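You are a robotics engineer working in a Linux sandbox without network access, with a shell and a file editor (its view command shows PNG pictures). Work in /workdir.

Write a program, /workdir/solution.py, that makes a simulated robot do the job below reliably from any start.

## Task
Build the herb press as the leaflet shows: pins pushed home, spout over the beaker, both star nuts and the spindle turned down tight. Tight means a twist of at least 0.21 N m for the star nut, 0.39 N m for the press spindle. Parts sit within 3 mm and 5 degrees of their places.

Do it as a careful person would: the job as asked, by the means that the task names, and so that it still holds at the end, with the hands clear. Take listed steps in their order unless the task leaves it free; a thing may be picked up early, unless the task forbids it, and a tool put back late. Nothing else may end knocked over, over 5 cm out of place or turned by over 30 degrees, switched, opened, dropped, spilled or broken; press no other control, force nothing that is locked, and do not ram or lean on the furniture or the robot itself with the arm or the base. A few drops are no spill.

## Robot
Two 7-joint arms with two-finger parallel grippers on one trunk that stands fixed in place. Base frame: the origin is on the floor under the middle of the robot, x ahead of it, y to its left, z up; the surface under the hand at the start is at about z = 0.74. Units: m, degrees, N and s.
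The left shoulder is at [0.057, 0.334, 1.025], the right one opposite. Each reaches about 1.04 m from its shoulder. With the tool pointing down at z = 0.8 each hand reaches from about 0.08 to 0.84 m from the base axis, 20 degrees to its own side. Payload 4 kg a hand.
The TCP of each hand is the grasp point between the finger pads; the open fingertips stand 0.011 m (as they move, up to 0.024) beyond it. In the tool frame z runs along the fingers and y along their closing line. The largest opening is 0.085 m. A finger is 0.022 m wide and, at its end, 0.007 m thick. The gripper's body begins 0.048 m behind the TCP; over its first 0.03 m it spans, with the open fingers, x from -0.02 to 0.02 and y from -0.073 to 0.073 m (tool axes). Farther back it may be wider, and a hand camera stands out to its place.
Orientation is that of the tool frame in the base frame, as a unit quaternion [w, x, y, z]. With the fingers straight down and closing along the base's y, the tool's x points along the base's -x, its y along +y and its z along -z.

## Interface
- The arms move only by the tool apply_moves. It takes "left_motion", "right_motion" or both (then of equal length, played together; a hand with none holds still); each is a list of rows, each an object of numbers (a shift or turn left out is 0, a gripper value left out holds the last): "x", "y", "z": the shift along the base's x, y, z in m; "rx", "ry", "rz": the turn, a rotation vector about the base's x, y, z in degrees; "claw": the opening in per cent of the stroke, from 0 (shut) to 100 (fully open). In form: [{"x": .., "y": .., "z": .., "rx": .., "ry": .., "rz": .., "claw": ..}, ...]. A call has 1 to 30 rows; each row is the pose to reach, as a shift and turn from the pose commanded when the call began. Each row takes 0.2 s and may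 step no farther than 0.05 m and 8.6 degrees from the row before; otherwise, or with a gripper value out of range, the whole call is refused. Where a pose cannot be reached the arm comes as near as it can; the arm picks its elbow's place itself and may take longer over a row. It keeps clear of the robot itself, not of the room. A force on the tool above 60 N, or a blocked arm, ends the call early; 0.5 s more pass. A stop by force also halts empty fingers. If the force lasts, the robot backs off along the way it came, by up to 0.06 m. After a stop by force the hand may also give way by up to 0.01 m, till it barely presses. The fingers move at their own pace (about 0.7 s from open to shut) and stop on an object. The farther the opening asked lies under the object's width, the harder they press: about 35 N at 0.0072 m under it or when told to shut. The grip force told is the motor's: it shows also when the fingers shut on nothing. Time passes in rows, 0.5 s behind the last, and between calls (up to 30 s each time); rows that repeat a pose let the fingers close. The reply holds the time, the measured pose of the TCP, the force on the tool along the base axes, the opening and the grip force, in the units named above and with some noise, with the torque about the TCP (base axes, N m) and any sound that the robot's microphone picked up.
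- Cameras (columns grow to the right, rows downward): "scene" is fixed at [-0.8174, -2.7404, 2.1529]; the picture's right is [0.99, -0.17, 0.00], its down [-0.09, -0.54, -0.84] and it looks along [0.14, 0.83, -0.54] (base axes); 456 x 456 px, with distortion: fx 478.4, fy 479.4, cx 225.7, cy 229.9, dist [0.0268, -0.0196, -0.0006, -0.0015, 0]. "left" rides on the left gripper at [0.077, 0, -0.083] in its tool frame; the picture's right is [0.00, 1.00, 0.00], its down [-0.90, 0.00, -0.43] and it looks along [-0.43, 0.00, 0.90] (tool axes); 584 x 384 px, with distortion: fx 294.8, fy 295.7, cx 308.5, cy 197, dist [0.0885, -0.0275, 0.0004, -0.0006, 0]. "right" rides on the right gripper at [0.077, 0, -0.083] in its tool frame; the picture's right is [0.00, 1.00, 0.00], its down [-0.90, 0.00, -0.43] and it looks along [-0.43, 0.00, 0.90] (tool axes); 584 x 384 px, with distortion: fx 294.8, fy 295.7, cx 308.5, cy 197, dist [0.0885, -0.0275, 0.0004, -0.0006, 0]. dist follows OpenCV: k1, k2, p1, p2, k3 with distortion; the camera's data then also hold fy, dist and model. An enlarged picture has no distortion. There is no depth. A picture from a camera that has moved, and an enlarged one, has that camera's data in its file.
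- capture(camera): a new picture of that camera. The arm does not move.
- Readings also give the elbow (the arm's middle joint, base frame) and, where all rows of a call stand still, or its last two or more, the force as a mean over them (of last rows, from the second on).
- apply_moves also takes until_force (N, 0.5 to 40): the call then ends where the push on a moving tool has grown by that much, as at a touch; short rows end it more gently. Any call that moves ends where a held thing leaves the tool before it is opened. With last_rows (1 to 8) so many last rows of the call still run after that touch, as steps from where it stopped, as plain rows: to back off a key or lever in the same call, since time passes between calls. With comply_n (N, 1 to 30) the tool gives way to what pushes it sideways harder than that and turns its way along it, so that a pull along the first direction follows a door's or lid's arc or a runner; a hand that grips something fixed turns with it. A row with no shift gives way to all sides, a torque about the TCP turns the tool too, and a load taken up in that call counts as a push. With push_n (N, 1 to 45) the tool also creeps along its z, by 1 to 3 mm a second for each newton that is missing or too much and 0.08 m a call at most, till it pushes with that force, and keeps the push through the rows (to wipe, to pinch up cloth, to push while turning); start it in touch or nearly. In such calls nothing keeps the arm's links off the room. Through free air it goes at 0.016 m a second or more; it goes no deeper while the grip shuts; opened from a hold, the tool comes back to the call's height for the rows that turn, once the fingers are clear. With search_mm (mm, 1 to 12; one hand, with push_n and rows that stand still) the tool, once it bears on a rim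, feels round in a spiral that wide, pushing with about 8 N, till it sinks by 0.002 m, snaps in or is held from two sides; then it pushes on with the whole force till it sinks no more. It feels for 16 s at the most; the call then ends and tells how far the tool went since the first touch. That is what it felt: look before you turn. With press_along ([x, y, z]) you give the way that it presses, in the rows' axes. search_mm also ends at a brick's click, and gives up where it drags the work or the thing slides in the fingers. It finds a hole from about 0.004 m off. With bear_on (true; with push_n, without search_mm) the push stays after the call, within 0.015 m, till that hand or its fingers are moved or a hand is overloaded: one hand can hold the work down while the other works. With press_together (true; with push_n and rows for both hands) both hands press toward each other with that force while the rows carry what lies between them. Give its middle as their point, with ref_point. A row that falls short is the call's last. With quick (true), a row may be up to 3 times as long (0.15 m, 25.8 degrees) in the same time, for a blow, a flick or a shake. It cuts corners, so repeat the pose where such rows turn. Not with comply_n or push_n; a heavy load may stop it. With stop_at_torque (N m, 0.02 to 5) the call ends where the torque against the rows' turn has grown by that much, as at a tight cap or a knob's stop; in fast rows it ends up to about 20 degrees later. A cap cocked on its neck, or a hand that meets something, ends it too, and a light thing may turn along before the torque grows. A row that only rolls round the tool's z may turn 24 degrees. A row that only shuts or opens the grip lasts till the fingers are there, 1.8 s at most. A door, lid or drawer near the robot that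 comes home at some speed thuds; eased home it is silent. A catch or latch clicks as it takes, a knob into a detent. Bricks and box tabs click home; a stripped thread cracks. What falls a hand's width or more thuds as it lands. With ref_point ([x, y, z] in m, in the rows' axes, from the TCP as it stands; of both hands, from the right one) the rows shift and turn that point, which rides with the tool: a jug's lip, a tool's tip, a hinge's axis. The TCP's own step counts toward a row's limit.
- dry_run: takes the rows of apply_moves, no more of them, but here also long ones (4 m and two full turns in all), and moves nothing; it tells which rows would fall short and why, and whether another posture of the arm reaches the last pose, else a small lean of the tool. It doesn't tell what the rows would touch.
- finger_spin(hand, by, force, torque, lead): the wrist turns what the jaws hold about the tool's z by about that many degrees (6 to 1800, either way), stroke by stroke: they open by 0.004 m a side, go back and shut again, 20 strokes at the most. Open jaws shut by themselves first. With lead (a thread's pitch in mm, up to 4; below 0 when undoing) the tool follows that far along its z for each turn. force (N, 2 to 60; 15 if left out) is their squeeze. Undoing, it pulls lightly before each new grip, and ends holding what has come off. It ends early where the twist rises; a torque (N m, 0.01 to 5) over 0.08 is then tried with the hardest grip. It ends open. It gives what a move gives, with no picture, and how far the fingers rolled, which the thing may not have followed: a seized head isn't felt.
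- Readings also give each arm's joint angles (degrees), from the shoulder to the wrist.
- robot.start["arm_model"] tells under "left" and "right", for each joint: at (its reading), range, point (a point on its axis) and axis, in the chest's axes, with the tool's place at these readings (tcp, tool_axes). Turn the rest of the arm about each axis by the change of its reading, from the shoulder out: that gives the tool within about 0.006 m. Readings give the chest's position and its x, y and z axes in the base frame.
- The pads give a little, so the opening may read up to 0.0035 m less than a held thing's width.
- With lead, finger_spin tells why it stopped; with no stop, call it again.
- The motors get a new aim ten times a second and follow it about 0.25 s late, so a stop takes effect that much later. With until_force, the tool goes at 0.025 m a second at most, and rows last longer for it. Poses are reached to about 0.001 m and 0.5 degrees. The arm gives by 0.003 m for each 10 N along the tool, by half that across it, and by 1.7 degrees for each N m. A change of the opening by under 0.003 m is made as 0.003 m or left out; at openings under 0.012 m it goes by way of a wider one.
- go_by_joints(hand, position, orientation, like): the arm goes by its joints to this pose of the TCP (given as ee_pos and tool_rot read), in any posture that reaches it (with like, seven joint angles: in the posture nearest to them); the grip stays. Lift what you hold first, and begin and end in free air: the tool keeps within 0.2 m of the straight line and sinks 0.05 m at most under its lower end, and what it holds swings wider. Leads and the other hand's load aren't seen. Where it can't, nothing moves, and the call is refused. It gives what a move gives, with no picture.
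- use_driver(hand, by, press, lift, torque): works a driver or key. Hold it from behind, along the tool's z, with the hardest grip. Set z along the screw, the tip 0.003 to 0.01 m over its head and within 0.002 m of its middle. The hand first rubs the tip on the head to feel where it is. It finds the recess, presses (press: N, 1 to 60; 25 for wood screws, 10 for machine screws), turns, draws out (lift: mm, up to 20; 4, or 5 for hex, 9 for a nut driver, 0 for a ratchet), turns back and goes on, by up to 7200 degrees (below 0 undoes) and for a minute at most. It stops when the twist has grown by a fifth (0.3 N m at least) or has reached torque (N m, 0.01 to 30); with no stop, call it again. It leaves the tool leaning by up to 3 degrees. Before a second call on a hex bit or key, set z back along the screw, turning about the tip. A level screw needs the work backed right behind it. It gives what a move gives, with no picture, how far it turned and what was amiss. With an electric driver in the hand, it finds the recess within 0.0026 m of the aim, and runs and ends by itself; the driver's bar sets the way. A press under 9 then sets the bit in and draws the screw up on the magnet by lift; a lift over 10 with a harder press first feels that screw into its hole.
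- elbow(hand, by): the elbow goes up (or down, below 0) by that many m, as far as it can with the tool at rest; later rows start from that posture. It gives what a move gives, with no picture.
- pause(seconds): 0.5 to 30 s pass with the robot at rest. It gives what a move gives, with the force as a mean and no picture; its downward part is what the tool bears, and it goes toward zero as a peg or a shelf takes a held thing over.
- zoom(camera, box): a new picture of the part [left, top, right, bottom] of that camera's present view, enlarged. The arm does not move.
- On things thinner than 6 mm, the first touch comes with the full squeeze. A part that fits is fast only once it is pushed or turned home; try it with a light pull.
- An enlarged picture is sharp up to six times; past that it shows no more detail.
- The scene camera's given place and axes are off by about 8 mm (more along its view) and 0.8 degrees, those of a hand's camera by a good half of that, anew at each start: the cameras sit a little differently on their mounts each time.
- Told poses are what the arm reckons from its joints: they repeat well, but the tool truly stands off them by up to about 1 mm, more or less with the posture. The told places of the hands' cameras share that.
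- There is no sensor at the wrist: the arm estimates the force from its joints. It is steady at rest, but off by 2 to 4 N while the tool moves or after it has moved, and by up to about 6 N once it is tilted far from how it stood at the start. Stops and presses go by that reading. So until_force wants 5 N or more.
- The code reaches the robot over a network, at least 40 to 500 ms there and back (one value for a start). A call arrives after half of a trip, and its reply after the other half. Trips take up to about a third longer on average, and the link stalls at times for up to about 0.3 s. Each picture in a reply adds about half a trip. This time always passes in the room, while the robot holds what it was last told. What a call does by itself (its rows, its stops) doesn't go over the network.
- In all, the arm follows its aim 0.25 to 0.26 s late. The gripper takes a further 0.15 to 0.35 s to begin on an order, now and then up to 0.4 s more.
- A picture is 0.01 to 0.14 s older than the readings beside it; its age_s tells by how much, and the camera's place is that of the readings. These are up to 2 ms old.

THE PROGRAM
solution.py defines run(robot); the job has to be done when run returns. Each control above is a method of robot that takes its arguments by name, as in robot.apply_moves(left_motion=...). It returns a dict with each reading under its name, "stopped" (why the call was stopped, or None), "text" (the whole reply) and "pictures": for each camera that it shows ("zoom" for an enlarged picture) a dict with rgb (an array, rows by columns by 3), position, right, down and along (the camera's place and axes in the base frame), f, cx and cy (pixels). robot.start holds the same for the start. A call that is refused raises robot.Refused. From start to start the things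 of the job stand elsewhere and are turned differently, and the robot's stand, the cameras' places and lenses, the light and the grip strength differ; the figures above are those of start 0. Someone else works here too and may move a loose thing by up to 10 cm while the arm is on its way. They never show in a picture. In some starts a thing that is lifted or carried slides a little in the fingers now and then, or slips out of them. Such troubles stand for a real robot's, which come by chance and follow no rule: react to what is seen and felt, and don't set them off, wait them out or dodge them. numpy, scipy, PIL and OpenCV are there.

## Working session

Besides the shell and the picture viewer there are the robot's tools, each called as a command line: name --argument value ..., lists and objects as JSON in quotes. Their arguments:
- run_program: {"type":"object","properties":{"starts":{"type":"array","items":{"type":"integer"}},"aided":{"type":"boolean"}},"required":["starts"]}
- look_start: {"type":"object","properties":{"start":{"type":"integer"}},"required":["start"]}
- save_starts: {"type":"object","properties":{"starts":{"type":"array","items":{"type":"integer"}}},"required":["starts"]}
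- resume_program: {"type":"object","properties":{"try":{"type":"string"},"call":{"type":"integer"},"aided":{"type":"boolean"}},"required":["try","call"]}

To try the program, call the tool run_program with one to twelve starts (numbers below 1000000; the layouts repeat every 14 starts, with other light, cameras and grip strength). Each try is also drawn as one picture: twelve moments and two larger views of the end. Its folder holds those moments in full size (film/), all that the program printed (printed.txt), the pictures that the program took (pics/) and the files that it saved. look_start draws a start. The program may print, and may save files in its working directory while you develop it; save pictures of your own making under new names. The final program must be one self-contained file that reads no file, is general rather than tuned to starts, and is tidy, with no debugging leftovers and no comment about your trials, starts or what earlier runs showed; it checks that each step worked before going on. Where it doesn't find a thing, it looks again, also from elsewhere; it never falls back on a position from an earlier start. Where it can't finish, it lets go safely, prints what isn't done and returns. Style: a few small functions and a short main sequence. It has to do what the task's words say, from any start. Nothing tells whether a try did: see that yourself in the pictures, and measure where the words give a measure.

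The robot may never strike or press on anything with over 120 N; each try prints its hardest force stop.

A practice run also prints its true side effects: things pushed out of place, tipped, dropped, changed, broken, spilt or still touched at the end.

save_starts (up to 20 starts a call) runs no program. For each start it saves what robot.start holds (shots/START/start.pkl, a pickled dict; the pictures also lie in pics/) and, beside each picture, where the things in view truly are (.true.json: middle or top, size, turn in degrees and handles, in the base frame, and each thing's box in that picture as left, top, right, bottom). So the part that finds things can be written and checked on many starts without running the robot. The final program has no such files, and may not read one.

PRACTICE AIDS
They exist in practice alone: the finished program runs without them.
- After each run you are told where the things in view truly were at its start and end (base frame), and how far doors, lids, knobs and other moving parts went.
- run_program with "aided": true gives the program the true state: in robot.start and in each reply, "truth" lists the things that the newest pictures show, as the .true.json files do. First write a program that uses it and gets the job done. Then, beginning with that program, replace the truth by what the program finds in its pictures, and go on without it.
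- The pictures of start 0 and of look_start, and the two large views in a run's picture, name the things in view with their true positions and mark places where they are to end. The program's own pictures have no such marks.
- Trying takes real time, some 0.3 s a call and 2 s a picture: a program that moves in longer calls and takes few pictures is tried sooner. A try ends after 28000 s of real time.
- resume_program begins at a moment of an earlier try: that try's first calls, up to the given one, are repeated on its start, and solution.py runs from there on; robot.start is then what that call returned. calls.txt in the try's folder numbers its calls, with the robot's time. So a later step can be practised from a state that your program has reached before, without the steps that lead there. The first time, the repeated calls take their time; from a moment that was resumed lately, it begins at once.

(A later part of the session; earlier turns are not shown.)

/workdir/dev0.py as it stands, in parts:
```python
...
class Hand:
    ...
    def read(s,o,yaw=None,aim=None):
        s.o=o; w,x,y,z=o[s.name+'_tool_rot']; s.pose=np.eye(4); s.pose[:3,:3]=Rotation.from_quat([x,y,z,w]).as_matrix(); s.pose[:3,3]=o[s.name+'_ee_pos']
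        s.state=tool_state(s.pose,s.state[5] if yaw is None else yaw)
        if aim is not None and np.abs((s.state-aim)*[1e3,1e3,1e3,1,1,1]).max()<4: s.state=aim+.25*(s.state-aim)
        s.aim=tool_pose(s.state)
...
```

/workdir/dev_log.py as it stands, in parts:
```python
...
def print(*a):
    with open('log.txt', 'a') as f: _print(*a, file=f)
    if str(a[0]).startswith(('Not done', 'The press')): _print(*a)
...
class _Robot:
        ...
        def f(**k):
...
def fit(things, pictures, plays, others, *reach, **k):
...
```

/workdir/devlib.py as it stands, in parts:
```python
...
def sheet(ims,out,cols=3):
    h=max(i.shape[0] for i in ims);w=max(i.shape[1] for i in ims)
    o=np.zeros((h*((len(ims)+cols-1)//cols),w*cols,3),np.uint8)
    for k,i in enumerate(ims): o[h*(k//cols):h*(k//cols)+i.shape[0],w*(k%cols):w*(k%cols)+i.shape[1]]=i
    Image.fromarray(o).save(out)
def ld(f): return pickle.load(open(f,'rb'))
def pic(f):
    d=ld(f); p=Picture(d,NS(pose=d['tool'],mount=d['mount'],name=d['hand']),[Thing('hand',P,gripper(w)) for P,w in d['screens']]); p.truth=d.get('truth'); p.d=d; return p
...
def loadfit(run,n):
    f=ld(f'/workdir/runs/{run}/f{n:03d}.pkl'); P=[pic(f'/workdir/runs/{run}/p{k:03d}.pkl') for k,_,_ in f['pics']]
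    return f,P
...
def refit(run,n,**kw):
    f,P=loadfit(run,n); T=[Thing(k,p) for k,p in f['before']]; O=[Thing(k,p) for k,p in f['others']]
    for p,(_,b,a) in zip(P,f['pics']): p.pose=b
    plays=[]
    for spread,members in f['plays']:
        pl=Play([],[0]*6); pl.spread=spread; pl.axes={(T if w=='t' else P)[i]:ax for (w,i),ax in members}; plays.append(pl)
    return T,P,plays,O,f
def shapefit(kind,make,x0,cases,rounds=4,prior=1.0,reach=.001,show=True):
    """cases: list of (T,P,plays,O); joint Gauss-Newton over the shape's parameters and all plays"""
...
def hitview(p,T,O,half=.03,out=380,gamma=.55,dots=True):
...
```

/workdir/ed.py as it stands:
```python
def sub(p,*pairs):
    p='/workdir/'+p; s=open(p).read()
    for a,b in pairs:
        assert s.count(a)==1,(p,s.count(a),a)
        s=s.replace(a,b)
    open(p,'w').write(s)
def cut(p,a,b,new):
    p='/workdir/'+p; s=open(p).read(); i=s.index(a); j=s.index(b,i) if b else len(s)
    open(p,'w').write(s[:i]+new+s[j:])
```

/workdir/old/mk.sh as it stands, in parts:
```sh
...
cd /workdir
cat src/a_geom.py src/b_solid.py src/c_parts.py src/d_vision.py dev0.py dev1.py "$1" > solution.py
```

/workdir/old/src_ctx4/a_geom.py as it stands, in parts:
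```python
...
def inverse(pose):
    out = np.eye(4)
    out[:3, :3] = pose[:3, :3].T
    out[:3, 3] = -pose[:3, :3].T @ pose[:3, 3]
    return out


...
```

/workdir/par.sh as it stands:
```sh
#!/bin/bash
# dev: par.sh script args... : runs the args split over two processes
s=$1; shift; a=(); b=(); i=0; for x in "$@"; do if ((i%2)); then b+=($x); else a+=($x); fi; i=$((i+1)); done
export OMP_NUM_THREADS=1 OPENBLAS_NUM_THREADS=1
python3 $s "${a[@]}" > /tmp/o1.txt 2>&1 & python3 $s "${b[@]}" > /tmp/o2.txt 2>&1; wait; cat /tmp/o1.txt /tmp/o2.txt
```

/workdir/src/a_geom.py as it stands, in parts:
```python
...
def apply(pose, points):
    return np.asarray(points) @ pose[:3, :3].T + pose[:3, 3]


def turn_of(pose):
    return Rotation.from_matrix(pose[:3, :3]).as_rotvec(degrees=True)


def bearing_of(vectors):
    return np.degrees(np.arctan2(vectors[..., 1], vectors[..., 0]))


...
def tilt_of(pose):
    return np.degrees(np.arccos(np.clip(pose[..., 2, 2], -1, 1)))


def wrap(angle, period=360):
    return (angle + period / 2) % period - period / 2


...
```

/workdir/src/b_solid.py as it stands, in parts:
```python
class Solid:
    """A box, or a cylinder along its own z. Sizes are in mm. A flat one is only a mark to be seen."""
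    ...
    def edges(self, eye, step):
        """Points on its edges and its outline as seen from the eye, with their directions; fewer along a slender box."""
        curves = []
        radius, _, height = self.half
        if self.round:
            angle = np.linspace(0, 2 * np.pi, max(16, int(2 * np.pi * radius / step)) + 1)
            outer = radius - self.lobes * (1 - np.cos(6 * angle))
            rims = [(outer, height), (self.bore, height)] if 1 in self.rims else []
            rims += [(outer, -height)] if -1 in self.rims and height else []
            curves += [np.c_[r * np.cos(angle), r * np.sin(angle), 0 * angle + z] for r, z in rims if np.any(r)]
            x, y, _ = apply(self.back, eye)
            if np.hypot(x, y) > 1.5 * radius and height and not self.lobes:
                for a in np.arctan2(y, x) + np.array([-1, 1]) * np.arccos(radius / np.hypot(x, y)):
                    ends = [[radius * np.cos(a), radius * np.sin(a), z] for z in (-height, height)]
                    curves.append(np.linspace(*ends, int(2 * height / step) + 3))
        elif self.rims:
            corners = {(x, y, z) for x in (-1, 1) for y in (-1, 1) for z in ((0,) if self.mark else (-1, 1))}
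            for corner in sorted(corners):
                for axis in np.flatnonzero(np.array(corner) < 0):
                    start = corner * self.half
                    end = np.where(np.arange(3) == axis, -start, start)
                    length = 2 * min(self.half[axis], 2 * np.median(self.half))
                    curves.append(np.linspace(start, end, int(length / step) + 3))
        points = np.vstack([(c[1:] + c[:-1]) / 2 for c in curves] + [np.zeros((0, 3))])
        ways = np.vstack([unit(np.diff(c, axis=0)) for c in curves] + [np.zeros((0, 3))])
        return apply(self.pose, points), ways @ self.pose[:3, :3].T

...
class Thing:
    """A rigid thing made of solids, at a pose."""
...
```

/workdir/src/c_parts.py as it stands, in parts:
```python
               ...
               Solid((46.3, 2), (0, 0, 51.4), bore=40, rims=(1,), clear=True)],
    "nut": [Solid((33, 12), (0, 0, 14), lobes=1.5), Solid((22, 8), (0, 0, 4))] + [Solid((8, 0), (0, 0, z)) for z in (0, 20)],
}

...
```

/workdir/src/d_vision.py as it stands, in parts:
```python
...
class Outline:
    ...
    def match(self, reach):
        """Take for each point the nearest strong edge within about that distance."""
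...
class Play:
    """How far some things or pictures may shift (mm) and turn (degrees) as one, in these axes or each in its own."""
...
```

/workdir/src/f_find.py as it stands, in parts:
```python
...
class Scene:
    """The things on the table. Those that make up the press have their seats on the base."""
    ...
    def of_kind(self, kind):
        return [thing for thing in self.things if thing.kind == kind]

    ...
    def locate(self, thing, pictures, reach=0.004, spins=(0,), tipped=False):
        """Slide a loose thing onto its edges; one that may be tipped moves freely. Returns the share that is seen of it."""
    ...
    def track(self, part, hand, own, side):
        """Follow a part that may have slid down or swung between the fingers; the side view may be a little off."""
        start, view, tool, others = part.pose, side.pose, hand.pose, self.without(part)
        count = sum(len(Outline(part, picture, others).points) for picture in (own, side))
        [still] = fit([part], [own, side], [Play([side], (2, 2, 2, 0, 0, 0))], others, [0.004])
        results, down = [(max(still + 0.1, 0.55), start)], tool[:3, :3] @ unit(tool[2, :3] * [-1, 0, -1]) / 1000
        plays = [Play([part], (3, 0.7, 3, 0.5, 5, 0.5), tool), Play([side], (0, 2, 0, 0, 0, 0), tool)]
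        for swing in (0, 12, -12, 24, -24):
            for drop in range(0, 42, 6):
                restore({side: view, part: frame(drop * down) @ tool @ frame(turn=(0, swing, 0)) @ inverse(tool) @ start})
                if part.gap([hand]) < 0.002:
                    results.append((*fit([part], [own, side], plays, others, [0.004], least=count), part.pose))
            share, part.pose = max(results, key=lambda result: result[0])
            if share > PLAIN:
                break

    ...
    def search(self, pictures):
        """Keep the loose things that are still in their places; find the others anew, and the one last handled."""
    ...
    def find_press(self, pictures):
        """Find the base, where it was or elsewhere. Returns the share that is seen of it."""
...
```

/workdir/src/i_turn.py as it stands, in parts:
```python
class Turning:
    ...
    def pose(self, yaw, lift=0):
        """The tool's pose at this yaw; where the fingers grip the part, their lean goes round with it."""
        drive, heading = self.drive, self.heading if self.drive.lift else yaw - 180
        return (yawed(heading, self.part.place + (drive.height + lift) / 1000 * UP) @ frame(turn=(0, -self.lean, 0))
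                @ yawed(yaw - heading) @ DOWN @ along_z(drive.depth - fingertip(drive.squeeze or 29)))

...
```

```bash
cd /workdir && cp -r src old/src_ctx12a && python3 - <<'EOF'
from ed import *
sub('src/b_solid.py',("""            x, y, _ = apply(self.back, eye)
            if np.hypot(x, y) > 1.5 * radius and height and not self.lobes:
                for a in np.arctan2(y, x) + np.array([-1, 1]) * np.arccos(radius / np.hypot(x, y)):
                    ends = [[radius * np.cos(a), radius * np.sin(a), z] for z in (-height, height)]
                    curves.append(np.linspace(*ends, int(2 * height / step) + 3))
""","""            seen_from, rim = apply(self.back, eye)[:2], np.c_[outer * np.cos(angle), outer * np.sin(angle)]
            if np.hypot(*seen_from) > 1.5 * radius and height:
                aside = wrap(bearing_of(seen_from - rim) - bearing_of(seen_from))
                curves += [np.linspace([x, y, -height], [x, y, height], int(2 * height / step) + 3)
                           for x, y in rim[[aside.argmin(), aside.argmax()]]]
"""))
EOF
cat > /tmp/n.py <<'EOF'
exec(open('/workdir/devlib.py').read())
import os
np.set_printoptions(precision=2)
cases={'table':[],'hand':[],'seated':[]}
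for run in sorted(os.listdir('runs')):
    if not run.startswith(('053','054','045')) or run in('054_start145','054_start143'): continue
    cur=None
    for l in open(f'runs/{run}/log.txt'):
        m=re.match(r'\[c(\d+) t(\d+) p(\d+)\] +(\w+) ?(.*)',l)
        if not m: continue
        p,what,rest=int(m[3]),m[4],m[5]
        if what=='PLAN': cur=dict(n=0,ins=0) if rest.startswith('nut') else None
        if cur is None: continue
        if what=='confirm' and os.path.exists(f'runs/{run}/f{p:03d}.pkl'): cur['n']+=1; cur['n']==2 and cases['table'].append((run,p))
        if what=='insert': cur['ins']=1
        if what=='observe' and os.path.exists(f'runs/{run}/f{p-1:03d}.pkl'): cases['seated' if cur['ins'] else 'hand'].append((run,p-1))
pickle.dump(cases,open('/tmp/nutcases.pkl','wb')); print({k:len(v) for k,v in cases.items()})
ims=[]
for k,idx in (('table',(0,9,20,30)),('seated',(0,22)),('seated',(41,73))):
    for i in idx:
        run,n=cases[k][i]; f,P=loadfit(run,n); T=[Thing(a,b) for a,b in f['after']]; O=[Thing(a,b) for a,b in f['others']]
        nut=[t for t in T if t.kind=='nut'][-1]
        for p,(_,b,a) in zip(P,f['pics']): p.pose=a; ims.append(hitview(p,nut,[t for t in T+O if t is not nut],half=.024))
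sheet(ims,'v/a.png',4)
EOF
python3 /tmp/n.py
```

```text
{'table': 40, 'hand': 72, 'seated': 120}
```

View /workdir/v/a.png

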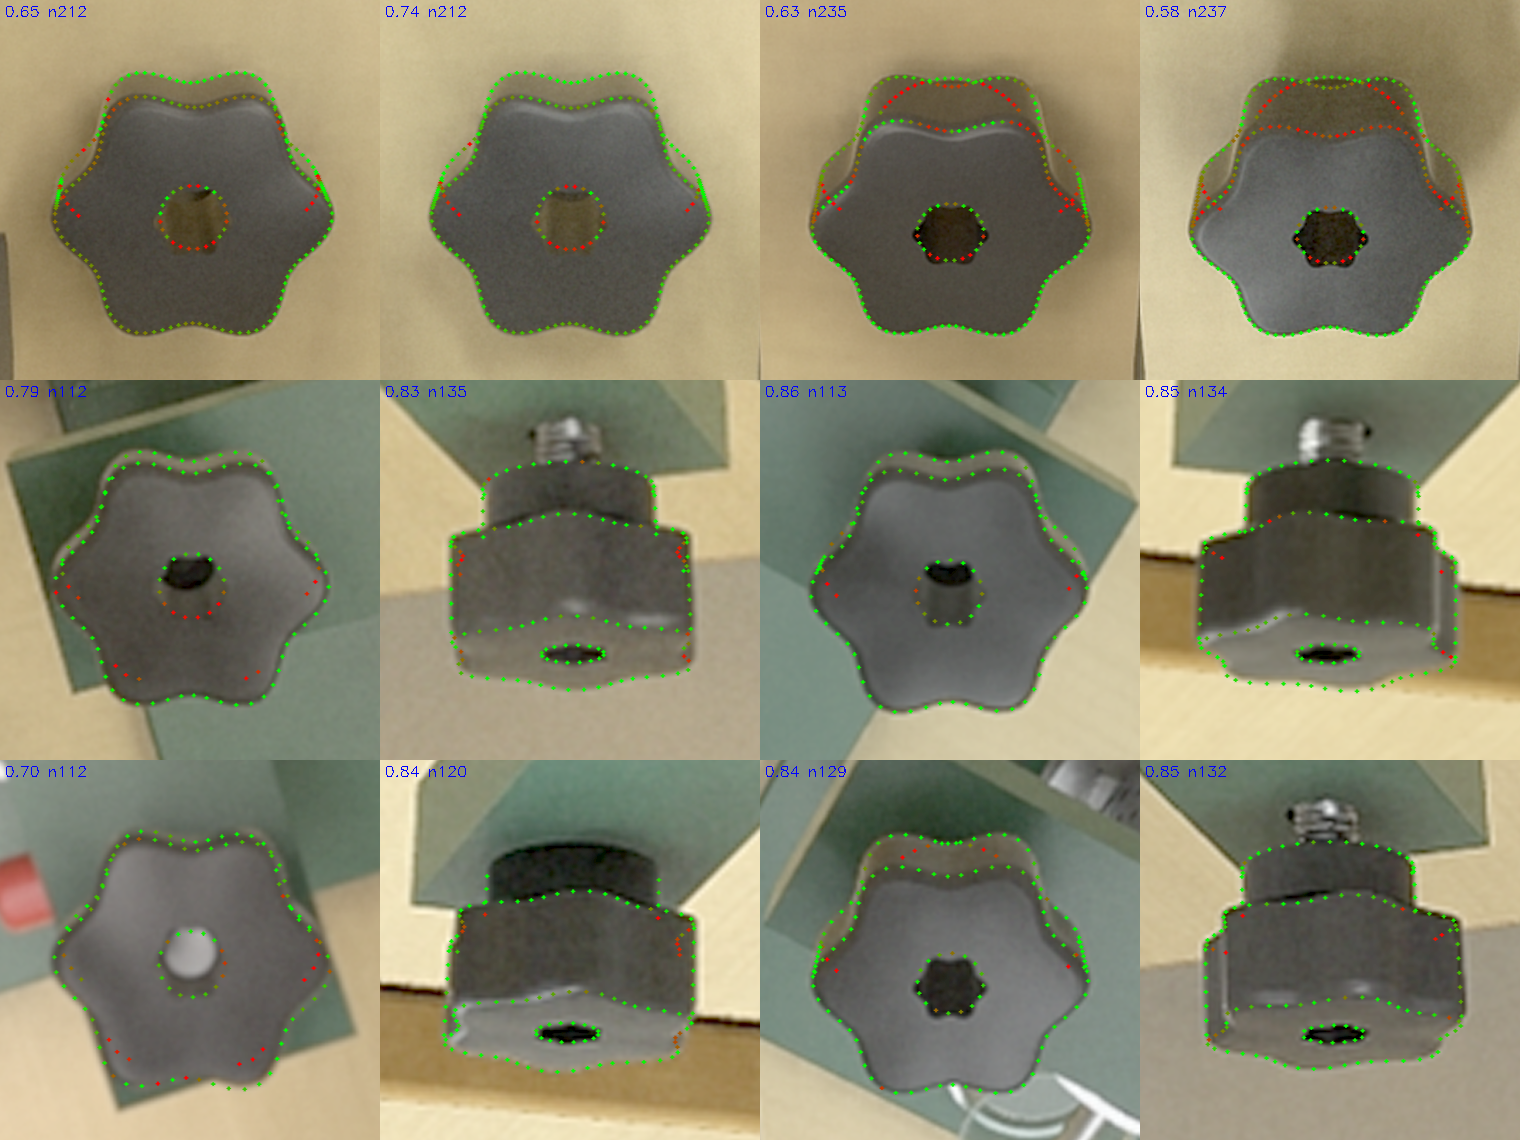

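```bash
cd /workdir && cat > /tmp/n2.py <<'EOF'
exec(open('/workdir/devlib.py').read())
np.set_printoptions(precision=2)
cases=ld('/tmp/nutcases.pkl')
def make(D,lob,z0,z1,hub,hole,hl): return [Solid((D,z1-z0),(0,0,(z0+z1)/2),lobes=lob),Solid((hub,z0),(0,0,z0/2)),Solid((8,0),(0,0,0)),Solid((hole,0),(0,0,z1),lobes=hl)]
sel={'a':cases['table'][::2]+cases['seated'][::9],'b':cases['table'][1::2]+cases['seated'][4::9]}[sys.argv[1]]
C=[]
for run,n in sel:
    T,P,plays,O,f=refit(run,n); C.append((T,P,plays,O))
x=shapefit('nut',make,[33,1.5,8,20,22,8.6,.3],C,rounds=4,prior=1.0,reach=.002,show=False); print(x)
x=shapefit('nut',make,x,C,rounds=2,prior=1.0,reach=.001,show=False); print(x)
EOF
time ./par.sh /tmp/n2.py a b
```

```text
[33.58  1.49  8.24 19.86 21.42  8.45  0.27]
[33.6   1.49  8.31 19.82 21.38  8.37  0.27]
[33.57  1.49  8.18 19.86 21.51  8.95  0.38]
[33.59  1.49  8.19 19.81 21.5   9.07  0.41]
real	1m5.147s
user	2m5.406s
sys	0m0.341s
```

```bash
cd /workdir && python3 - <<'EOF'
from ed import *
sub('src/c_parts.py',("""    "nut": [Solid((33, 12), (0, 0, 14), lobes=1.5), Solid((22, 8), (0, 0, 4))] + [Solid((8, 0), (0, 0, z)) for z in (0, 20)],
""","""    "nut": [Solid((33.6, 11.6), (0, 0, 14), lobes=1.5), Solid((21.5, 8.2), (0, 0, 4.1)),
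            Solid((8, 0), (0, 0, 0)), Solid((9, 0), (0, 0, 19.8), lobes=0.4)],
"""))
EOF
for r in runs/045* runs/053* runs/054*; do awk -v r=$(basename $r) '/PLAN/{k=$5} /insert False/{print r, k, $0} /search \[/{print r,k,substr($0,1,150)}' $r/log.txt; done | cut -c1-200
cat > /tmp/g.py <<'EOF'
import subprocess,re,sys,numpy as np
np.set_printoptions(precision=1,suppress=True)
for k in sys.argv[1:]:
    out=subprocess.run(['python3','nutgrip.py',k,'045','053','054_start140','054_start141','054_start142','054_start144','054_start146'],capture_output=True,text=True).stdout
    R=[]
    for l in out.split('\n'):
        m=re.search(r"lean +(\S+) -> +(\S+) centre \[(.*?)\] d \[(.*?)\] ([\d. ]+) \['\w+ \[(.*?)'",l)
        if m: R.append([(float(m[2])-float(m[1])+180)%360-180,*map(float,m[4].split()),float(m[5].split()[-1]),*map(float,m[6].split()[:3])])
    R=np.array(R); print(k,len(R),'median dlean,dx,dy,dz,share,ins',np.median(R,0).round(2).tolist(),'mad',np.median(np.abs(R-np.median(R,0)),0),'min share',R[:,4].min())
EOF
python3 /tmp/g.py upright pin beaker pan basket plate crossbar nut spindle
```

```text
045_start106 spindle [c1066 t1816 p175]  insert False [ 1.   2.  -5.  -0.1  0.2  0.2] F [ 3.5 -3.8 -5.1]
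053_start135 spindle [c1070 t2097 p175] search ["left joints allow a turn about the tool's z of: [130.0, -300.0]", 'the left tool went since the first touch: [0.0019, -0.0
053_start135 spindle [c1070 t2097 p175]  insert False [-0.2 -2.5  7.3 -0.3 -0.  -0.1] F [-1.1  6.3  7.9]
053_start135 spindle [c1109 t2166 p191] search ["left joints allow a turn about the tool's z of: [130.0, -300.0]", 'the left tool went since the first touch: [-0.0027, -0.
053_start135 spindle [c1109 t2166 p191]  insert False [-3.1  3.1  4.2 -0.2  0.5 -1.4] F [0.8 1.4 4.1]
054_start145 nut [c614 t866 p133]  insert False [ 0.3 -0.6 -4.3  0.   0.  -0. ] F [ 0.5 -1.7  0.1]
upright 40 median dlean,dx,dy,dz,share,ins [-0.2, -0.1, 0.0, -0.2, 0.84, 0.3, -0.1, 1.65] mad [0.2 0.5 0.2 0.8 0.  0.4 0.3 0.8] min share 0.76
pin 40 median dlean,dx,dy,dz,share,ins [-0.4, 0.0, 0.0, 0.2, 0.86, -1.2, 0.3, 0.05] mad [0.3 0.2 0.1 0.3 0.  0.3 0.2 0.2] min share 0.76
beaker 20 median dlean,dx,dy,dz,share,ins [0.15, 0.05, 0.0, 0.05, 0.72, 0.15, 0.05, 0.55] mad [0.1 0.2 0.1 0.2 0.  0.4 0.5 0.2] min share 0.68
pan 20 median dlean,dx,dy,dz,share,ins [-0.1, -0.2, -0.15, 1.05, 0.75, 0.1, 0.2, -0.9] mad [0.2 0.2 0.3 0.8 0.  0.2 0.2 0.2] min share 0.71
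basket 20 median dlean,dx,dy,dz,share,ins [0.1, 0.25, 0.0, -1.2, 0.87, -0.1, -0.2, -0.2] mad [0.  0.2 0.1 0.4 0.  0.2 0.3 0.1] min share 0.82
plate 20 median dlean,dx,dy,dz,share,ins [-0.5, 0.75, -0.1, -1.05, 0.86, -0.2, 0.1, 0.95] mad [0.4 0.2 0.2 0.2 0.  0.2 0.2 0.2] min share 0.83
crossbar 20 median dlean,dx,dy,dz,share,ins [0.1, 1.25, 0.0, -1.4, 0.91, -0.1, -0.05, 1.1] mad [0.1 0.3 0.  0.3 0.  0.2 0.2 0.2] min share 0.87
nut 40 median dlean,dx,dy,dz,share,ins [-0.1, 1.05, -0.05, -0.95, 0.7, -0.05, 0.0, 1.1] mad [1.6 0.2 0.1 0.2 0.  0.3 0.3 0.3] min share 0.65
spindle 22 median dlean,dx,dy,dz,share,ins [0.4, -0.05, -0.1, -0.45, 0.82, 0.0, -0.15, 0.2] mad [0.9 0.3 0.1 0.8 0.  0.2 0.2 0.3] min share 0.62
```

```bash
cd /workdir && python3 - <<'EOF'
from ed import *
sub('src/f_find.py',("for drop in range(0, 42, 6):","for drop in range(-6, 42, 6):"),
("Follow a part that may have slid down or swung between the fingers","Follow a part that may have slid or swung between the fingers"))
EOF
cat > /tmp/v.py <<'EOF'
exec(open('/workdir/devlib.py').read())
np.set_printoptions(precision=2)
run='054_start145'; ims=[]
d0=ld(f'runs/{run}/t128.pkl'); ref=inverse(d0['tool'])@d0['before']
def rel(tool,pose): m=inverse(tool)@pose@inverse(ref); return np.r_[m[:3,3]*1000,turn_of(m)]
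for n in (128,132,136,140):
    d=ld(f'runs/{run}/t{n:03d}.pkl'); S=Scene(); S.things=[Thing(k,p) for k,p in d['others']]; tool=d['tool']
    P=[pic(f'runs/{run}/p{k:03d}.pkl') for k in d['pics']]; T=Thing('nut',d['before']); S.track(T,P[0].screens[0],*P)
    print(n,'before',rel(tool,d['before']),'after',rel(tool,T.pose))
    fit([T],P,[Play([P[1]],(2,2,2,0,0,0))],S.things,[.003])
    ims+=[hitview(p,T,S.things) for p in P]
sheet(ims,'v/a.png',4)
EOF
python3 /tmp/v.py
```

```text
128 before [ 0. -0.  0.  0.  0.  0.] after [-2.33 -0.16 -1.79 -0.37  6.05 -0.24]
132 before [-1.67 -0.03 -2.2   0.05  5.49 -0.02] after [-4.3  -0.03 -7.36  0.06  6.82 -0.12]
136 before [-1.64 -0.45 -2.69  0.1   5.59 -0.02] after [-4.77 -0.06 -7.34  0.06  8.48 -0.13]
140 before [-1.63 -0.82 -2.99  0.11  5.76 -0.02] after [-4.73 -0.07 -7.31  0.08  8.4  -0.15]
```

View /workdir/v/a.png

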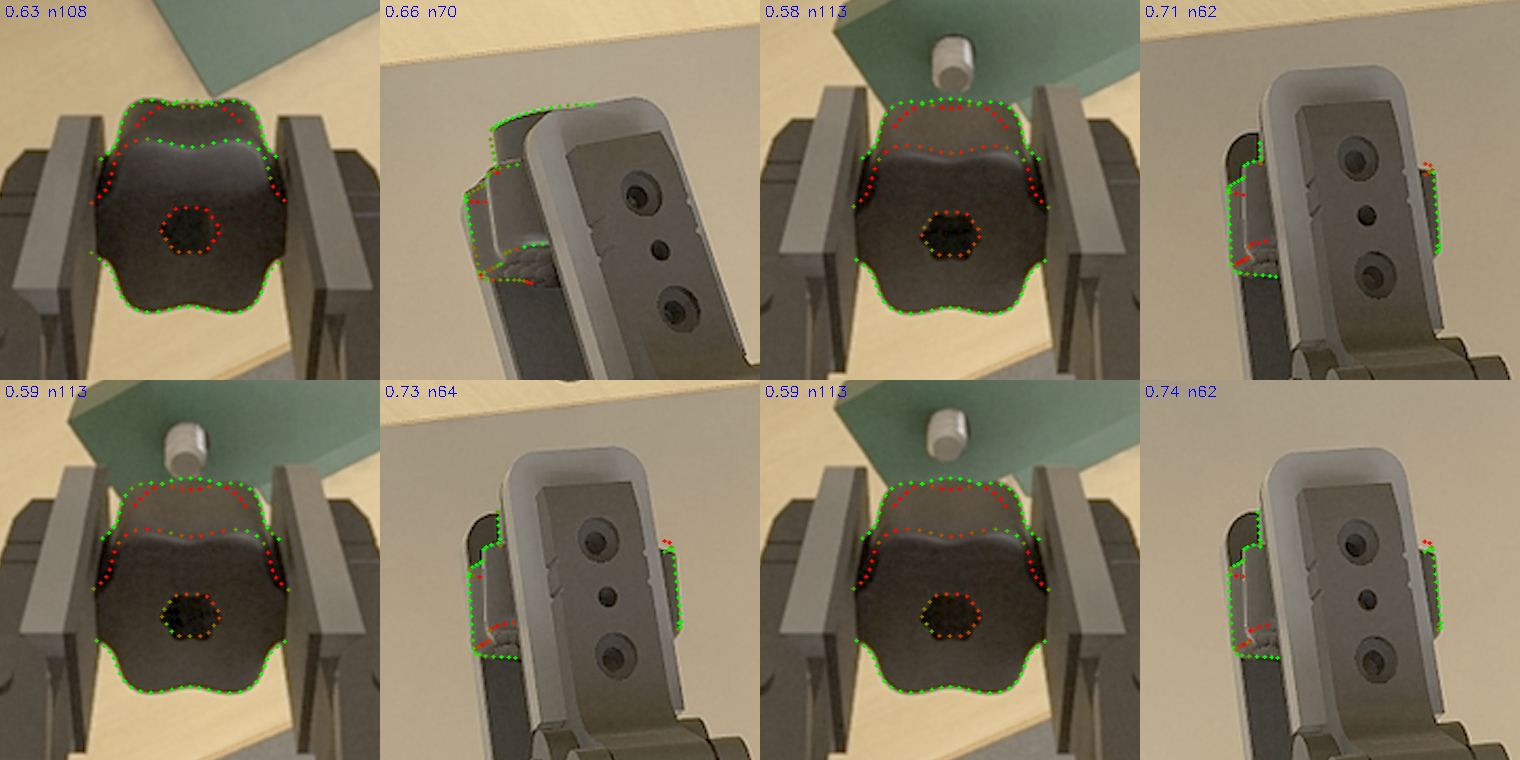

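```bash
cd /workdir; time ./par.sh trk3.py $(cd runs; ls -d 053* 054* 045_start109 045_start111 045_start106 041_start102) 2>&1 | cut -c1-110
```

```text
start102 065 beaker   was True now False [-0.  0.  4.  0. -0. -0.]
start102 093 basket   was True now False [ 1.  0. -1. -0. -0.  0.]
start102 126 nut      was True now True [-3. -0. 12. -0. -1. -0.]
start102 130 nut      was True now False [-0. -0.  0. -0. -0.  0.]
start109 104 plate    was True now False [ 0. -0.  2.  0. -1.  0.]
start109 124 nut      was True now True [-8. -0. 12. -0. 16.  0.]
start133 094 pan      was True now False [-0.  1.  0.  2.  1.  1.]
start133 096 pan      was True now False [-0.  0.  0.  1.  0.  0.]
start133 118 plate    was True now False [ 0. -0.  2. -0.  1. -0.]
start135 196 spindle  was False now True [ 3.  1.  4. -1.  5. -0.]
start135 213 spindle  was True now False [ 1.  1. -1.  1. -1. -1.]
start137 082 pan      was True now True [ 2. -1.  4. -0. -0. -2.]
start137 106 plate    was True now True [-0. -0.  4.  0. -0.  0.]
start139 078 pan      was True now True [-1.  1.  2.  2.  1.  1.]
start139 082 pan      was True now False [ 0.  1. -1.  1. -0.  0.]
start139 196 spindle  was True now False [-0. -0.  0. -0. -0.  1.]
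start141 078 pan      was True now False [-1.  1.  1.  2.  1.  1.]
start145 128 nut      was True now False [-2. -0. -2. -0.  6. -0.]
start145 132 nut      was False now True [-3. -0. -5.  0.  1. -0.]
start145 136 nut      was False now True [-3.  0. -5. -0.  3. -0.]
start145 140 nut      was False now True [-3.  1. -4. -0.  3. -0.]
start145 189 nut      was True now False [ 3. -0. -3.  0. -0.  0.]
start145 230 spindle  was True now False [-1. -0.  4. -0. -0. -0.]
start106 084 pan      was True now False [-0.  0. -0. -0. -0.  0.]
start106 170 spindle  was False now True [ 2. -0. -4.  0. -0. -0.]
start106 197 spindle  was True now True [  2.  -0.   1.   0. -14.  -0.]
start106 201 spindle  was True now True [-5. -0. -3. -0. 21. -1.]
start111 082 pan      was True now True [-2.  0.  2.  3.  2.  1.]
start111 086 pan      was True now False [ 1.  1. -2.  2. -0.  1.]
start111 159 nut      was True now False [-0. -0.  0. -0.  0.  0.]
start134 036 upright  was True now True [-5. -0. 22.  0.  0.  0.]
start134 064 pin      was True now False [ 2.  0.  2. -0. -2. -0.]
start134 112 basket   was True now True [-1.  1. 17. -1. -1. -0.]
start136 105 pan      was True now False [1. 0. 3. 0. 0. 1.]
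start136 111 pan      was True now True [-1.  1.  2.  2.  2.  1.]
start140 080 pan      was True now True [-1. -1.  2. -2.  1. -1.]
start144 080 pan      was True now False [-0. -0.  0. -1. -0.  0.]
start144 189 nut      was True now False [-4. -0.  4.  0.  9.  0.]
start146 126 nut      was True now False [ 0. -0.  0. -0. -0.  0.]
real	2m25.580s
user	4m26.887s
sys	0m1.326s
```

```bash
cd /workdir && cat > /tmp/v.py <<'EOF'
exec(open('/workdir/devlib.py').read())
np.set_printoptions(precision=2)
ims=[]
for run,n in (('045_start106',170),('045_start106',201),('053_start135',196)):
    d=ld(f'runs/{run}/t{n:03d}.pkl'); S=Scene(); S.things=[Thing(k,p) for k,p in d['others']]; tool=d['tool']
    P=[pic(f'runs/{run}/p{k:03d}.pkl') for k in d['pics']]; T=Thing(d['kind'],d['before']); v=P[1].pose; S.track(T,P[0].screens[0],*P)
    for X in (Thing(d['kind'],d['after']),T):
        P[1].pose=v; fit([X],P,[Play([P[1]],(2,2,2,0,0,0))],S.things,[.003])
        ims+=[hitview(p,X,S.things,half=.07,gamma=.9) for p in P]
sheet(ims,'v/a.png',4)
EOF
python3 /tmp/v.py
```

```text
(no output)
```

View /workdir/v/a.png

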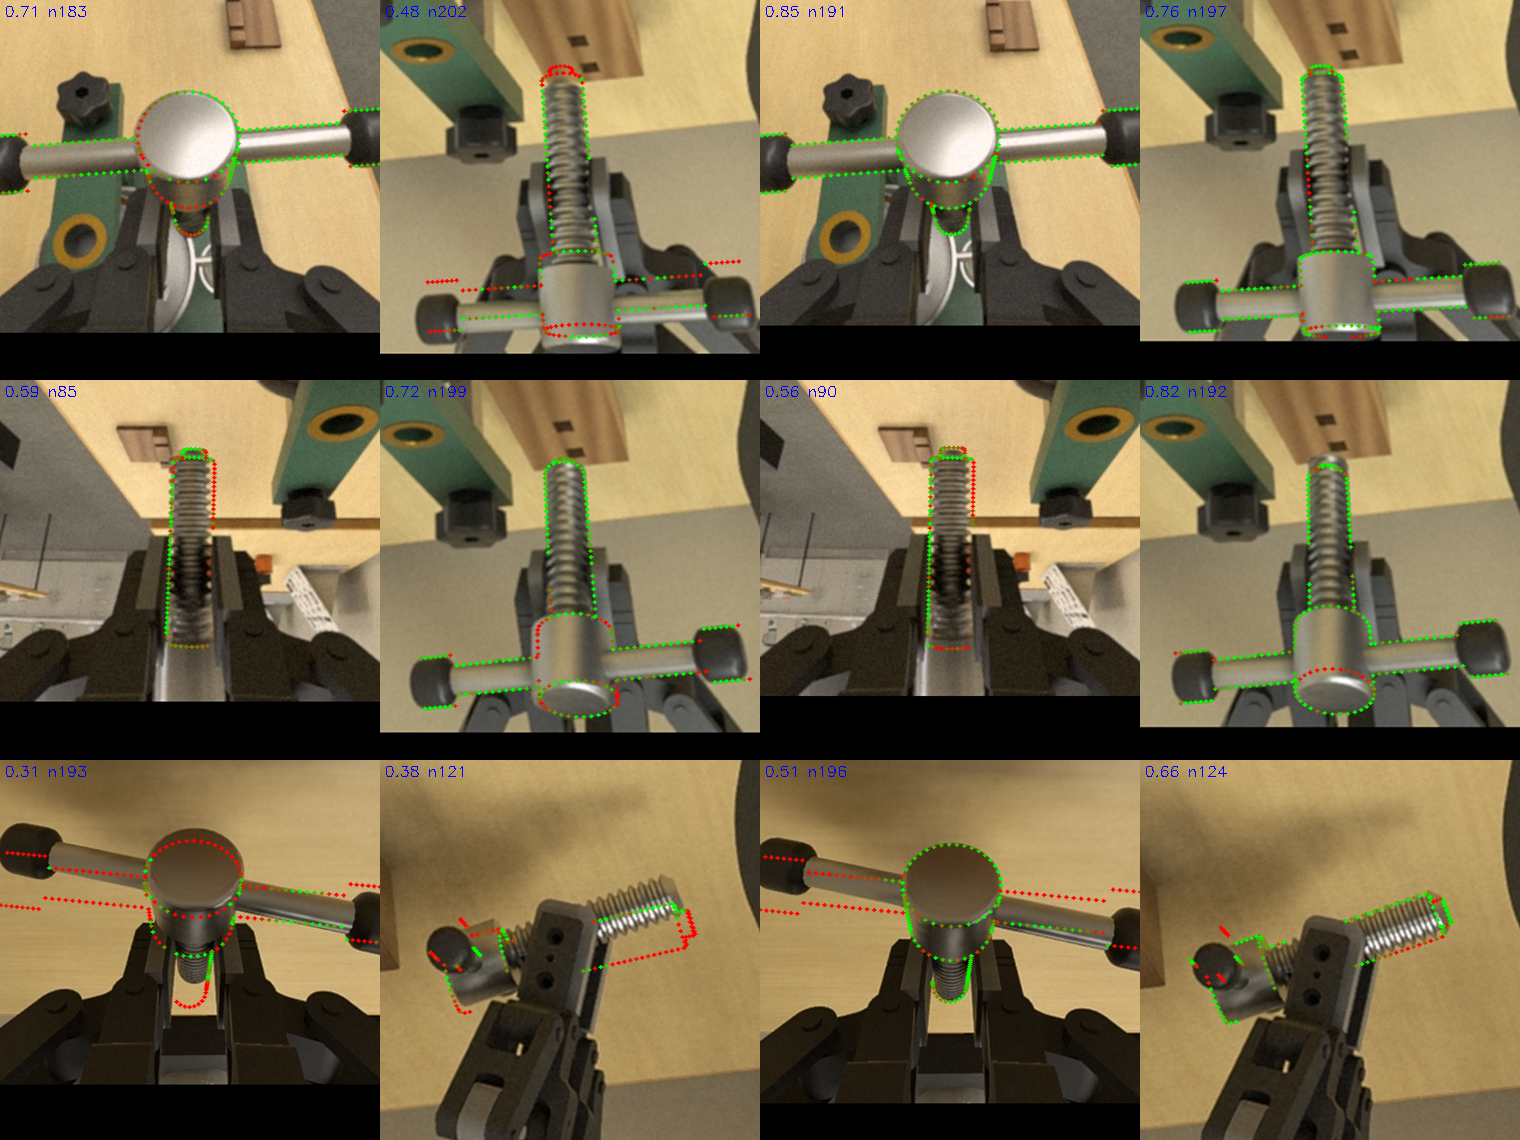

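```bash
cd /workdir && diff -r old/src_ctx12a src; cat spin3.py | head -30; awk '/PLAN spindle/{f=1} f' runs/053_start135/log.txt | cut -c1-170 | head -50
```

```text
diff -r old/src_ctx12a/b_solid.py src/b_solid.py
52,56c52,56
<             x, y, _ = apply(self.back, eye)
<             if np.hypot(x, y) > 1.5 * radius and height and not self.lobes:
<                 for a in np.arctan2(y, x) + np.array([-1, 1]) * np.arccos(radius / np.hypot(x, y)):
<                     ends = [[radius * np.cos(a), radius * np.sin(a), z] for z in (-height, height)]
<                     curves.append(np.linspace(*ends, int(2 * height / step) + 3))
---
>             seen_from, rim = apply(self.back, eye)[:2], np.c_[outer * np.cos(angle), outer * np.sin(angle)]
>             if np.hypot(*seen_from) > 1.5 * radius and height:
>                 aside = wrap(bearing_of(seen_from - rim) - bearing_of(seen_from))
>                 curves += [np.linspace([x, y, -height], [x, y, height], int(2 * height / step) + 3)
>                            for x, y in rim[[aside.argmin(), aside.argmax()]]]
diff -r old/src_ctx12a/c_parts.py src/c_parts.py
30c30,31
<     "nut": [Solid((33, 12), (0, 0, 14), lobes=1.5), Solid((22, 8), (0, 0, 4))] + [Solid((8, 0), (0, 0, z)) for z in (0, 20)],
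---
>     "nut": [Solid((33.6, 11.6), (0, 0, 14), lobes=1.5), Solid((21.5, 8.2), (0, 0, 4.1)),
>             Solid((8, 0), (0, 0, 0)), Solid((9, 0), (0, 0, 19.8), lobes=0.4)],
diff -r old/src_ctx12a/f_find.py src/f_find.py
145c145
<         """Follow a part that may have slid down or swung between the fingers; the side view may be a little off."""
---
>         """Follow a part that may have slid or swung between the fingers; the side view may be a little off."""
152c152
<             for drop in range(0, 42, 6):
---
>             for drop in range(-6, 42, 6):
"""dev: old against new observe fits"""
exec(open('/workdir/devlib.py').read())
import os
np.set_printoptions(precision=1)
for run in sys.argv[1:]:
    count=0
    for fn in sorted(glob.glob(f'/workdir/runs/{run}/f[0-9]*.pkl')):
        n=int(os.path.basename(fn)[1:4]); f=ld(fn)
        if len(f['pics'])!=2 or len(f['before'])<2 or f['reach'][0][-1]==NARROW: continue
        T,P,plays,O,f=refit(run,n); part=T[-1]
        for p in P: p.screens[0]=Thing('hand',p.screens[0].pose,p.screens[0].solids[:10])
        s=fit(T,P,plays,O,f['reach'][0],f['reach'][1][:-1]+[.008]); count+=1
        old=inverse(f['after'][0][1])@f['after'][-1][1]; new=inverse(T[0].pose)@part.pose; m=inverse(old)@new
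        if np.linalg.norm(m[:3,3])>.001 or tilt_of(m)>1.2:
            b=inverse(inverse(f['before'][0][1])@f['before'][-1][1])
            print(run[4:],n,part.kind,'share %.2f->%.2f'%(f['shares'][-1],s[-1]),'change',m[:3,3]*1000,'%.1f'%tilt_of(m),'moved old',(b@old)[:3,3]*1000,'new',(b@new)[:3,3]*1000,flush=True)
    print(run,count,flush=True)
[c1005 t1971 p160] PLAN spindle left w 16 [448.56 361.92] [ -0.  30. 182.] [-54.   9.  80.] cost 12.3 cpu 0.6
[c1024 t2009 p161]  confirm 0.46 [-0.  -1.2  1.4 -0.8 -0.1 -2.1] w28.1
[c1027 t2014 p162]  confirm 0.45 [-0.  -0.2  0.2  0.2  0.  -0.2] w28.1
[c1031 t2021 p163]  confirm 0.81 [ 0.2 -0.1 -2.7  0.8  0.1 -0.3] w15.6
[c1052 t2056 p169]  observe 0.84 base 0.93 [ 1.2  0.3  1.7 -0.3 -0.5 -0.2] base [548.97   1.55] 0.3
[c1057 t2062 p171]  observe 0.83 base 0.94 [ 4.9 -0.5 -0.5 -0.3 -3.8  0. ] base [549.17   1.98] 0.18
[c1062 t2067 p173]  observe 0.84 base 0.94 [ 4.7 -0.4 -0.2 -0.2 -3.5  0.1] base [549.4    2.31] 0.18
[c1067 t2073 p175]  observe 0.79 base 0.78 [ 1.5 -0.5  0.  -0.3 -1.1  0.2] base [549.15   2.26] 0.06
[c1070 t2097 p175] search ["left joints allow a turn about the tool's z of: [130.0, -300.0]", 'the left tool went since the first touch: [0.0019, -0.0008, -0.0001]']
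[c1070 t2097 p175]  insert False [-0.2 -2.5  7.3 -0.3 -0.  -0.1] F [-1.1  6.3  7.9]
[c1079 t2107 p179]  observe 0.54 base 0.66 [ 0.2 -0.2 -1.7 -0.  -0.  -0.2] base [549.01   1.74] -0.03
[c1088 t2118 p183]  observe 0.46 base 0.42 [ 0.  -0.1 -0.9 -0.1 -0.2  0. ] base [549.28   1.59] 0.01
[c1097 t2130 p187]  observe 0.45 base 0.40 [ 0.1 -0.2  0.4 -0.1 -0.1 -0.1] base [549.39   1.93] -0.05
[c1106 t2141 p191]  observe 0.44 base 0.35 [ 0.1 -0.1  0.1 -0.  -0.1 -0. ] base [549.23   1.49] 0.06
[c1109 t2166 p191] search ["left joints allow a turn about the tool's z of: [130.0, -300.0]", 'the left tool went since the first touch: [-0.0027, -0.001, -0.0002]']
[c1109 t2166 p191]  insert False [-3.1  3.1  4.2 -0.2  0.5 -1.4] F [0.8 1.4 4.1]
[c1118 t2176 p195] FAILED in observe : the spindle or the press is not where it should be {'base': 0.61, 'upright': 0.27, 'pin': 0.0, 'beaker': 0.0, 'pan': 0.94, 'basket'
[c1118 t2176 p195] FAILED in mount : the spindle or the press is not where it should be 
Trouble: the spindle or the press is not where it should be.
[c1205 t2322 p209] found 59s base(547,0) leaflet(839,-7) rest(604,289) cradle(390,-275) spindle(450,363)
[c1205 t2322 p209] PLAN spindle left w 16 [450.83 363.54] [ -3.  30. 180.] [-54.  10.  80.] cost 16.8 cpu 0.6
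[c1219 t2381 p210]  confirm 0.56 [ 0.7  5.4  0.7  3.8 -0.4 -2.8] w28.4
[c1222 t2386 p211]  confirm 0.82 [-0.1 -0.8  0.3 -3.8  0.4  2.6] w28.4
[c1226 t2393 p212]  confirm 0.75 [ 0.  -0.6 -1.5 -0.   0.  -1.4] w15.2
[c1231 t2399 p214] SLID spindle [ 0.7  0.5 -0.6  1.2 -1.2 -1. ] t since lift 7
[c1247 t2427 p218]  observe 0.84 base 0.96 [ 2.  -0.5  1.6 -0.4 -1.   0.6] base [549.42   2.41] 0.09
[c1252 t2433 p220]  observe 0.83 base 0.97 [ 5.4 -1.5 -0.9 -0.9 -4.2  0.6] base [549.2   2.9] 0.05
[c1257 t2439 p222]  observe 0.75 base 0.94 [ 1.  -0.4  0.3 -0.  -0.4  0.1] base [549.31   2.47] 0.02
[c1262 t2445 p224]  observe 0.74 base 0.94 [ 1.  -0.3 -0.1 -0.2 -0.7  0.2] base [549.11   2.19] 0.04
[c1265 t2462 p224] stop {'push_n': 8, 'search_mm': 3} stopped in row 8 (left hand): it sank and bears again, or is held from two sides; the commanded pose is now the meas
[c1265 t2462 p224]  insert True [ 3.3 -1.2 -2.2 -0.2  0.2  1.1] F [-2.2  1.5  1.3]
[c1272 t2471 p226]  observe 0.81 base 0.98 [-0.7  0.6  1.4  0.1 -1.2  1.9] base [548.93   2.94] 0.06
[c1272 t2471 p226] SEATED spindle [ 1.4  1.7 -0.1  0.6 -0.9 93. ] cpu 7
[c1298 t2518 p228]  observe 0.62 base 0.83 [ 0.3  3.1  2.3  1.1 -0.9 -2.6] base [547.79  -0.29] 0.11
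[c1407 t2850 p228] stop {'stop_at_torque': 0.5} stopped in row 17 (right hand): the torque grew by the amount asked; the commanded pose is now the measured one
[c1425 t2881 p228] stop {} stopped in row 3 (right hand): the held thing left the tool; the commanded pose is now the measured one
[c1429 t2887 p228]  wring False spindle 0.54 0.64 0.94 -0.04 0.00 0.01 0.01 0.08 w 50.4
[c1430 t2888 p228] stop {'stop_at_torque': 0.5} stopped in row 3 (right hand): the torque grew by the amount asked; the commanded pose is now the measured one
[c1433 t2894 p228] stop {} stopped in row 3 (right hand): the held thing left the tool; the commanded pose is now the measured one
[c1433 t2894 p228]  wring True spindle 0.00 0.01 0.01 0.08 0.22 0.43 0.86 0.86 w 52.0
[c1433 t2894 p228] TIGHT spindle right lean 6 over floor 0.0
[c1434 t2896 p228] stop {} stopped in row 4 (right hand): the held thing left the tool; the commanded pose is now the measured one
[c1442 t2905 p230]  observe 0.87 base 0.27 [ 1.  -4.9  0.2  0.5  0.3  2. ] base [545.67   1.39] -0.46
The press is built; the nuts and the spindle are tight.
[c1455 t2931 p230] END elbows [0.127, 0.6469] settles 95 cpu 252
```

```bash
cd /workdir && cat > find12.py <<'EOF'
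"""dev: first search of a run again, compared with what the run found"""
exec(open('/workdir/devlib.py').read())
np.set_printoptions(precision=2)
for run in sys.argv[1:]:
    P=[pic(f'/workdir/runs/{run}/p{n:03d}.pkl') for n in range(12)]
    d=ld(sorted(glob.glob(f'/workdir/runs/{run}/f*.pkl'))[0]); old=[Thing(k,p) for k,p in d['before']+d['others']]
    M={}
    for n in range(20,60):
        e=ld(f'/workdir/runs/{run}/p{n:03d}.pkl'); M.setdefault(e['hand'],e['mount'])
    for p in P: p.pose=p.tool@M[p.d['hand']]
    S=Scene(); S.find_press(P); t0=time.time(); S.search(P); bad=[]
    for t in old:
        e=min([np.linalg.norm(t.centre-n.centre) for n in S.of_kind(t.kind)]+[9])*1000
        if e>(2 if t.kind!='leaflet' else 15): bad.append((t.kind,round(e,1)))
    print(run,'%.0fs'%(time.time()-t0),len(S.things),bad,'nuts',[(round(tilt_of(t.pose)),round(float(S.locate(t,P)),2)) for t in S.of_kind('nut')],flush=True)
EOF
timeout 570 ./par.sh find12.py $(cd runs; ls -d 053* 054*)
```

```text
053_start133 62s 16 [] nuts [(0, 0.91), (0, 0.9)]
053_start135 40s 16 [] nuts [(0, 0.92), (0, 0.88)]
053_start137 40s 16 [] nuts [(0, 0.9), (0, 0.88)]
053_start139 65s 16 [] nuts [(0, 0.9), (0, 0.88)]
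054_start141 39s 16 [('spindle', np.float64(4.2))] nuts [(0, 0.92), (0, 0.87)]
Traceback (most recent call last):
  File "/workdir/find12.py", line 9, in <module>
    e=ld(f'/workdir/runs/{run}/p{n:03d}.pkl'); M.setdefault(e['hand'],e['mount'])
  File "<string>", line 17, in ld
FileNotFoundError: [Errno 2] No such file or directory: '/workdir/runs/054_start143/p035.pkl'
053_start134 40s 16 [] nuts [(0, 0.89), (0, 0.9)]
053_start136 42s 16 [] nuts [(0, 0.9), (0, 0.89)]
053_start138 40s 16 [] nuts [(0, 0.89), (0, 0.89)]
054_start140 41s 16 [] nuts [(0, 0.89), (0, 0.89)]
054_start142 49s 16 [] nuts [(0, 0.88), (0, 0.85)]
054_start144 39s 16 [('spindle', np.float64(2.8))] nuts [(0, 0.93), (0, 0.87)]
054_start146 59s 16 [] nuts [(0, 0.84), (0, 0.81)]
```

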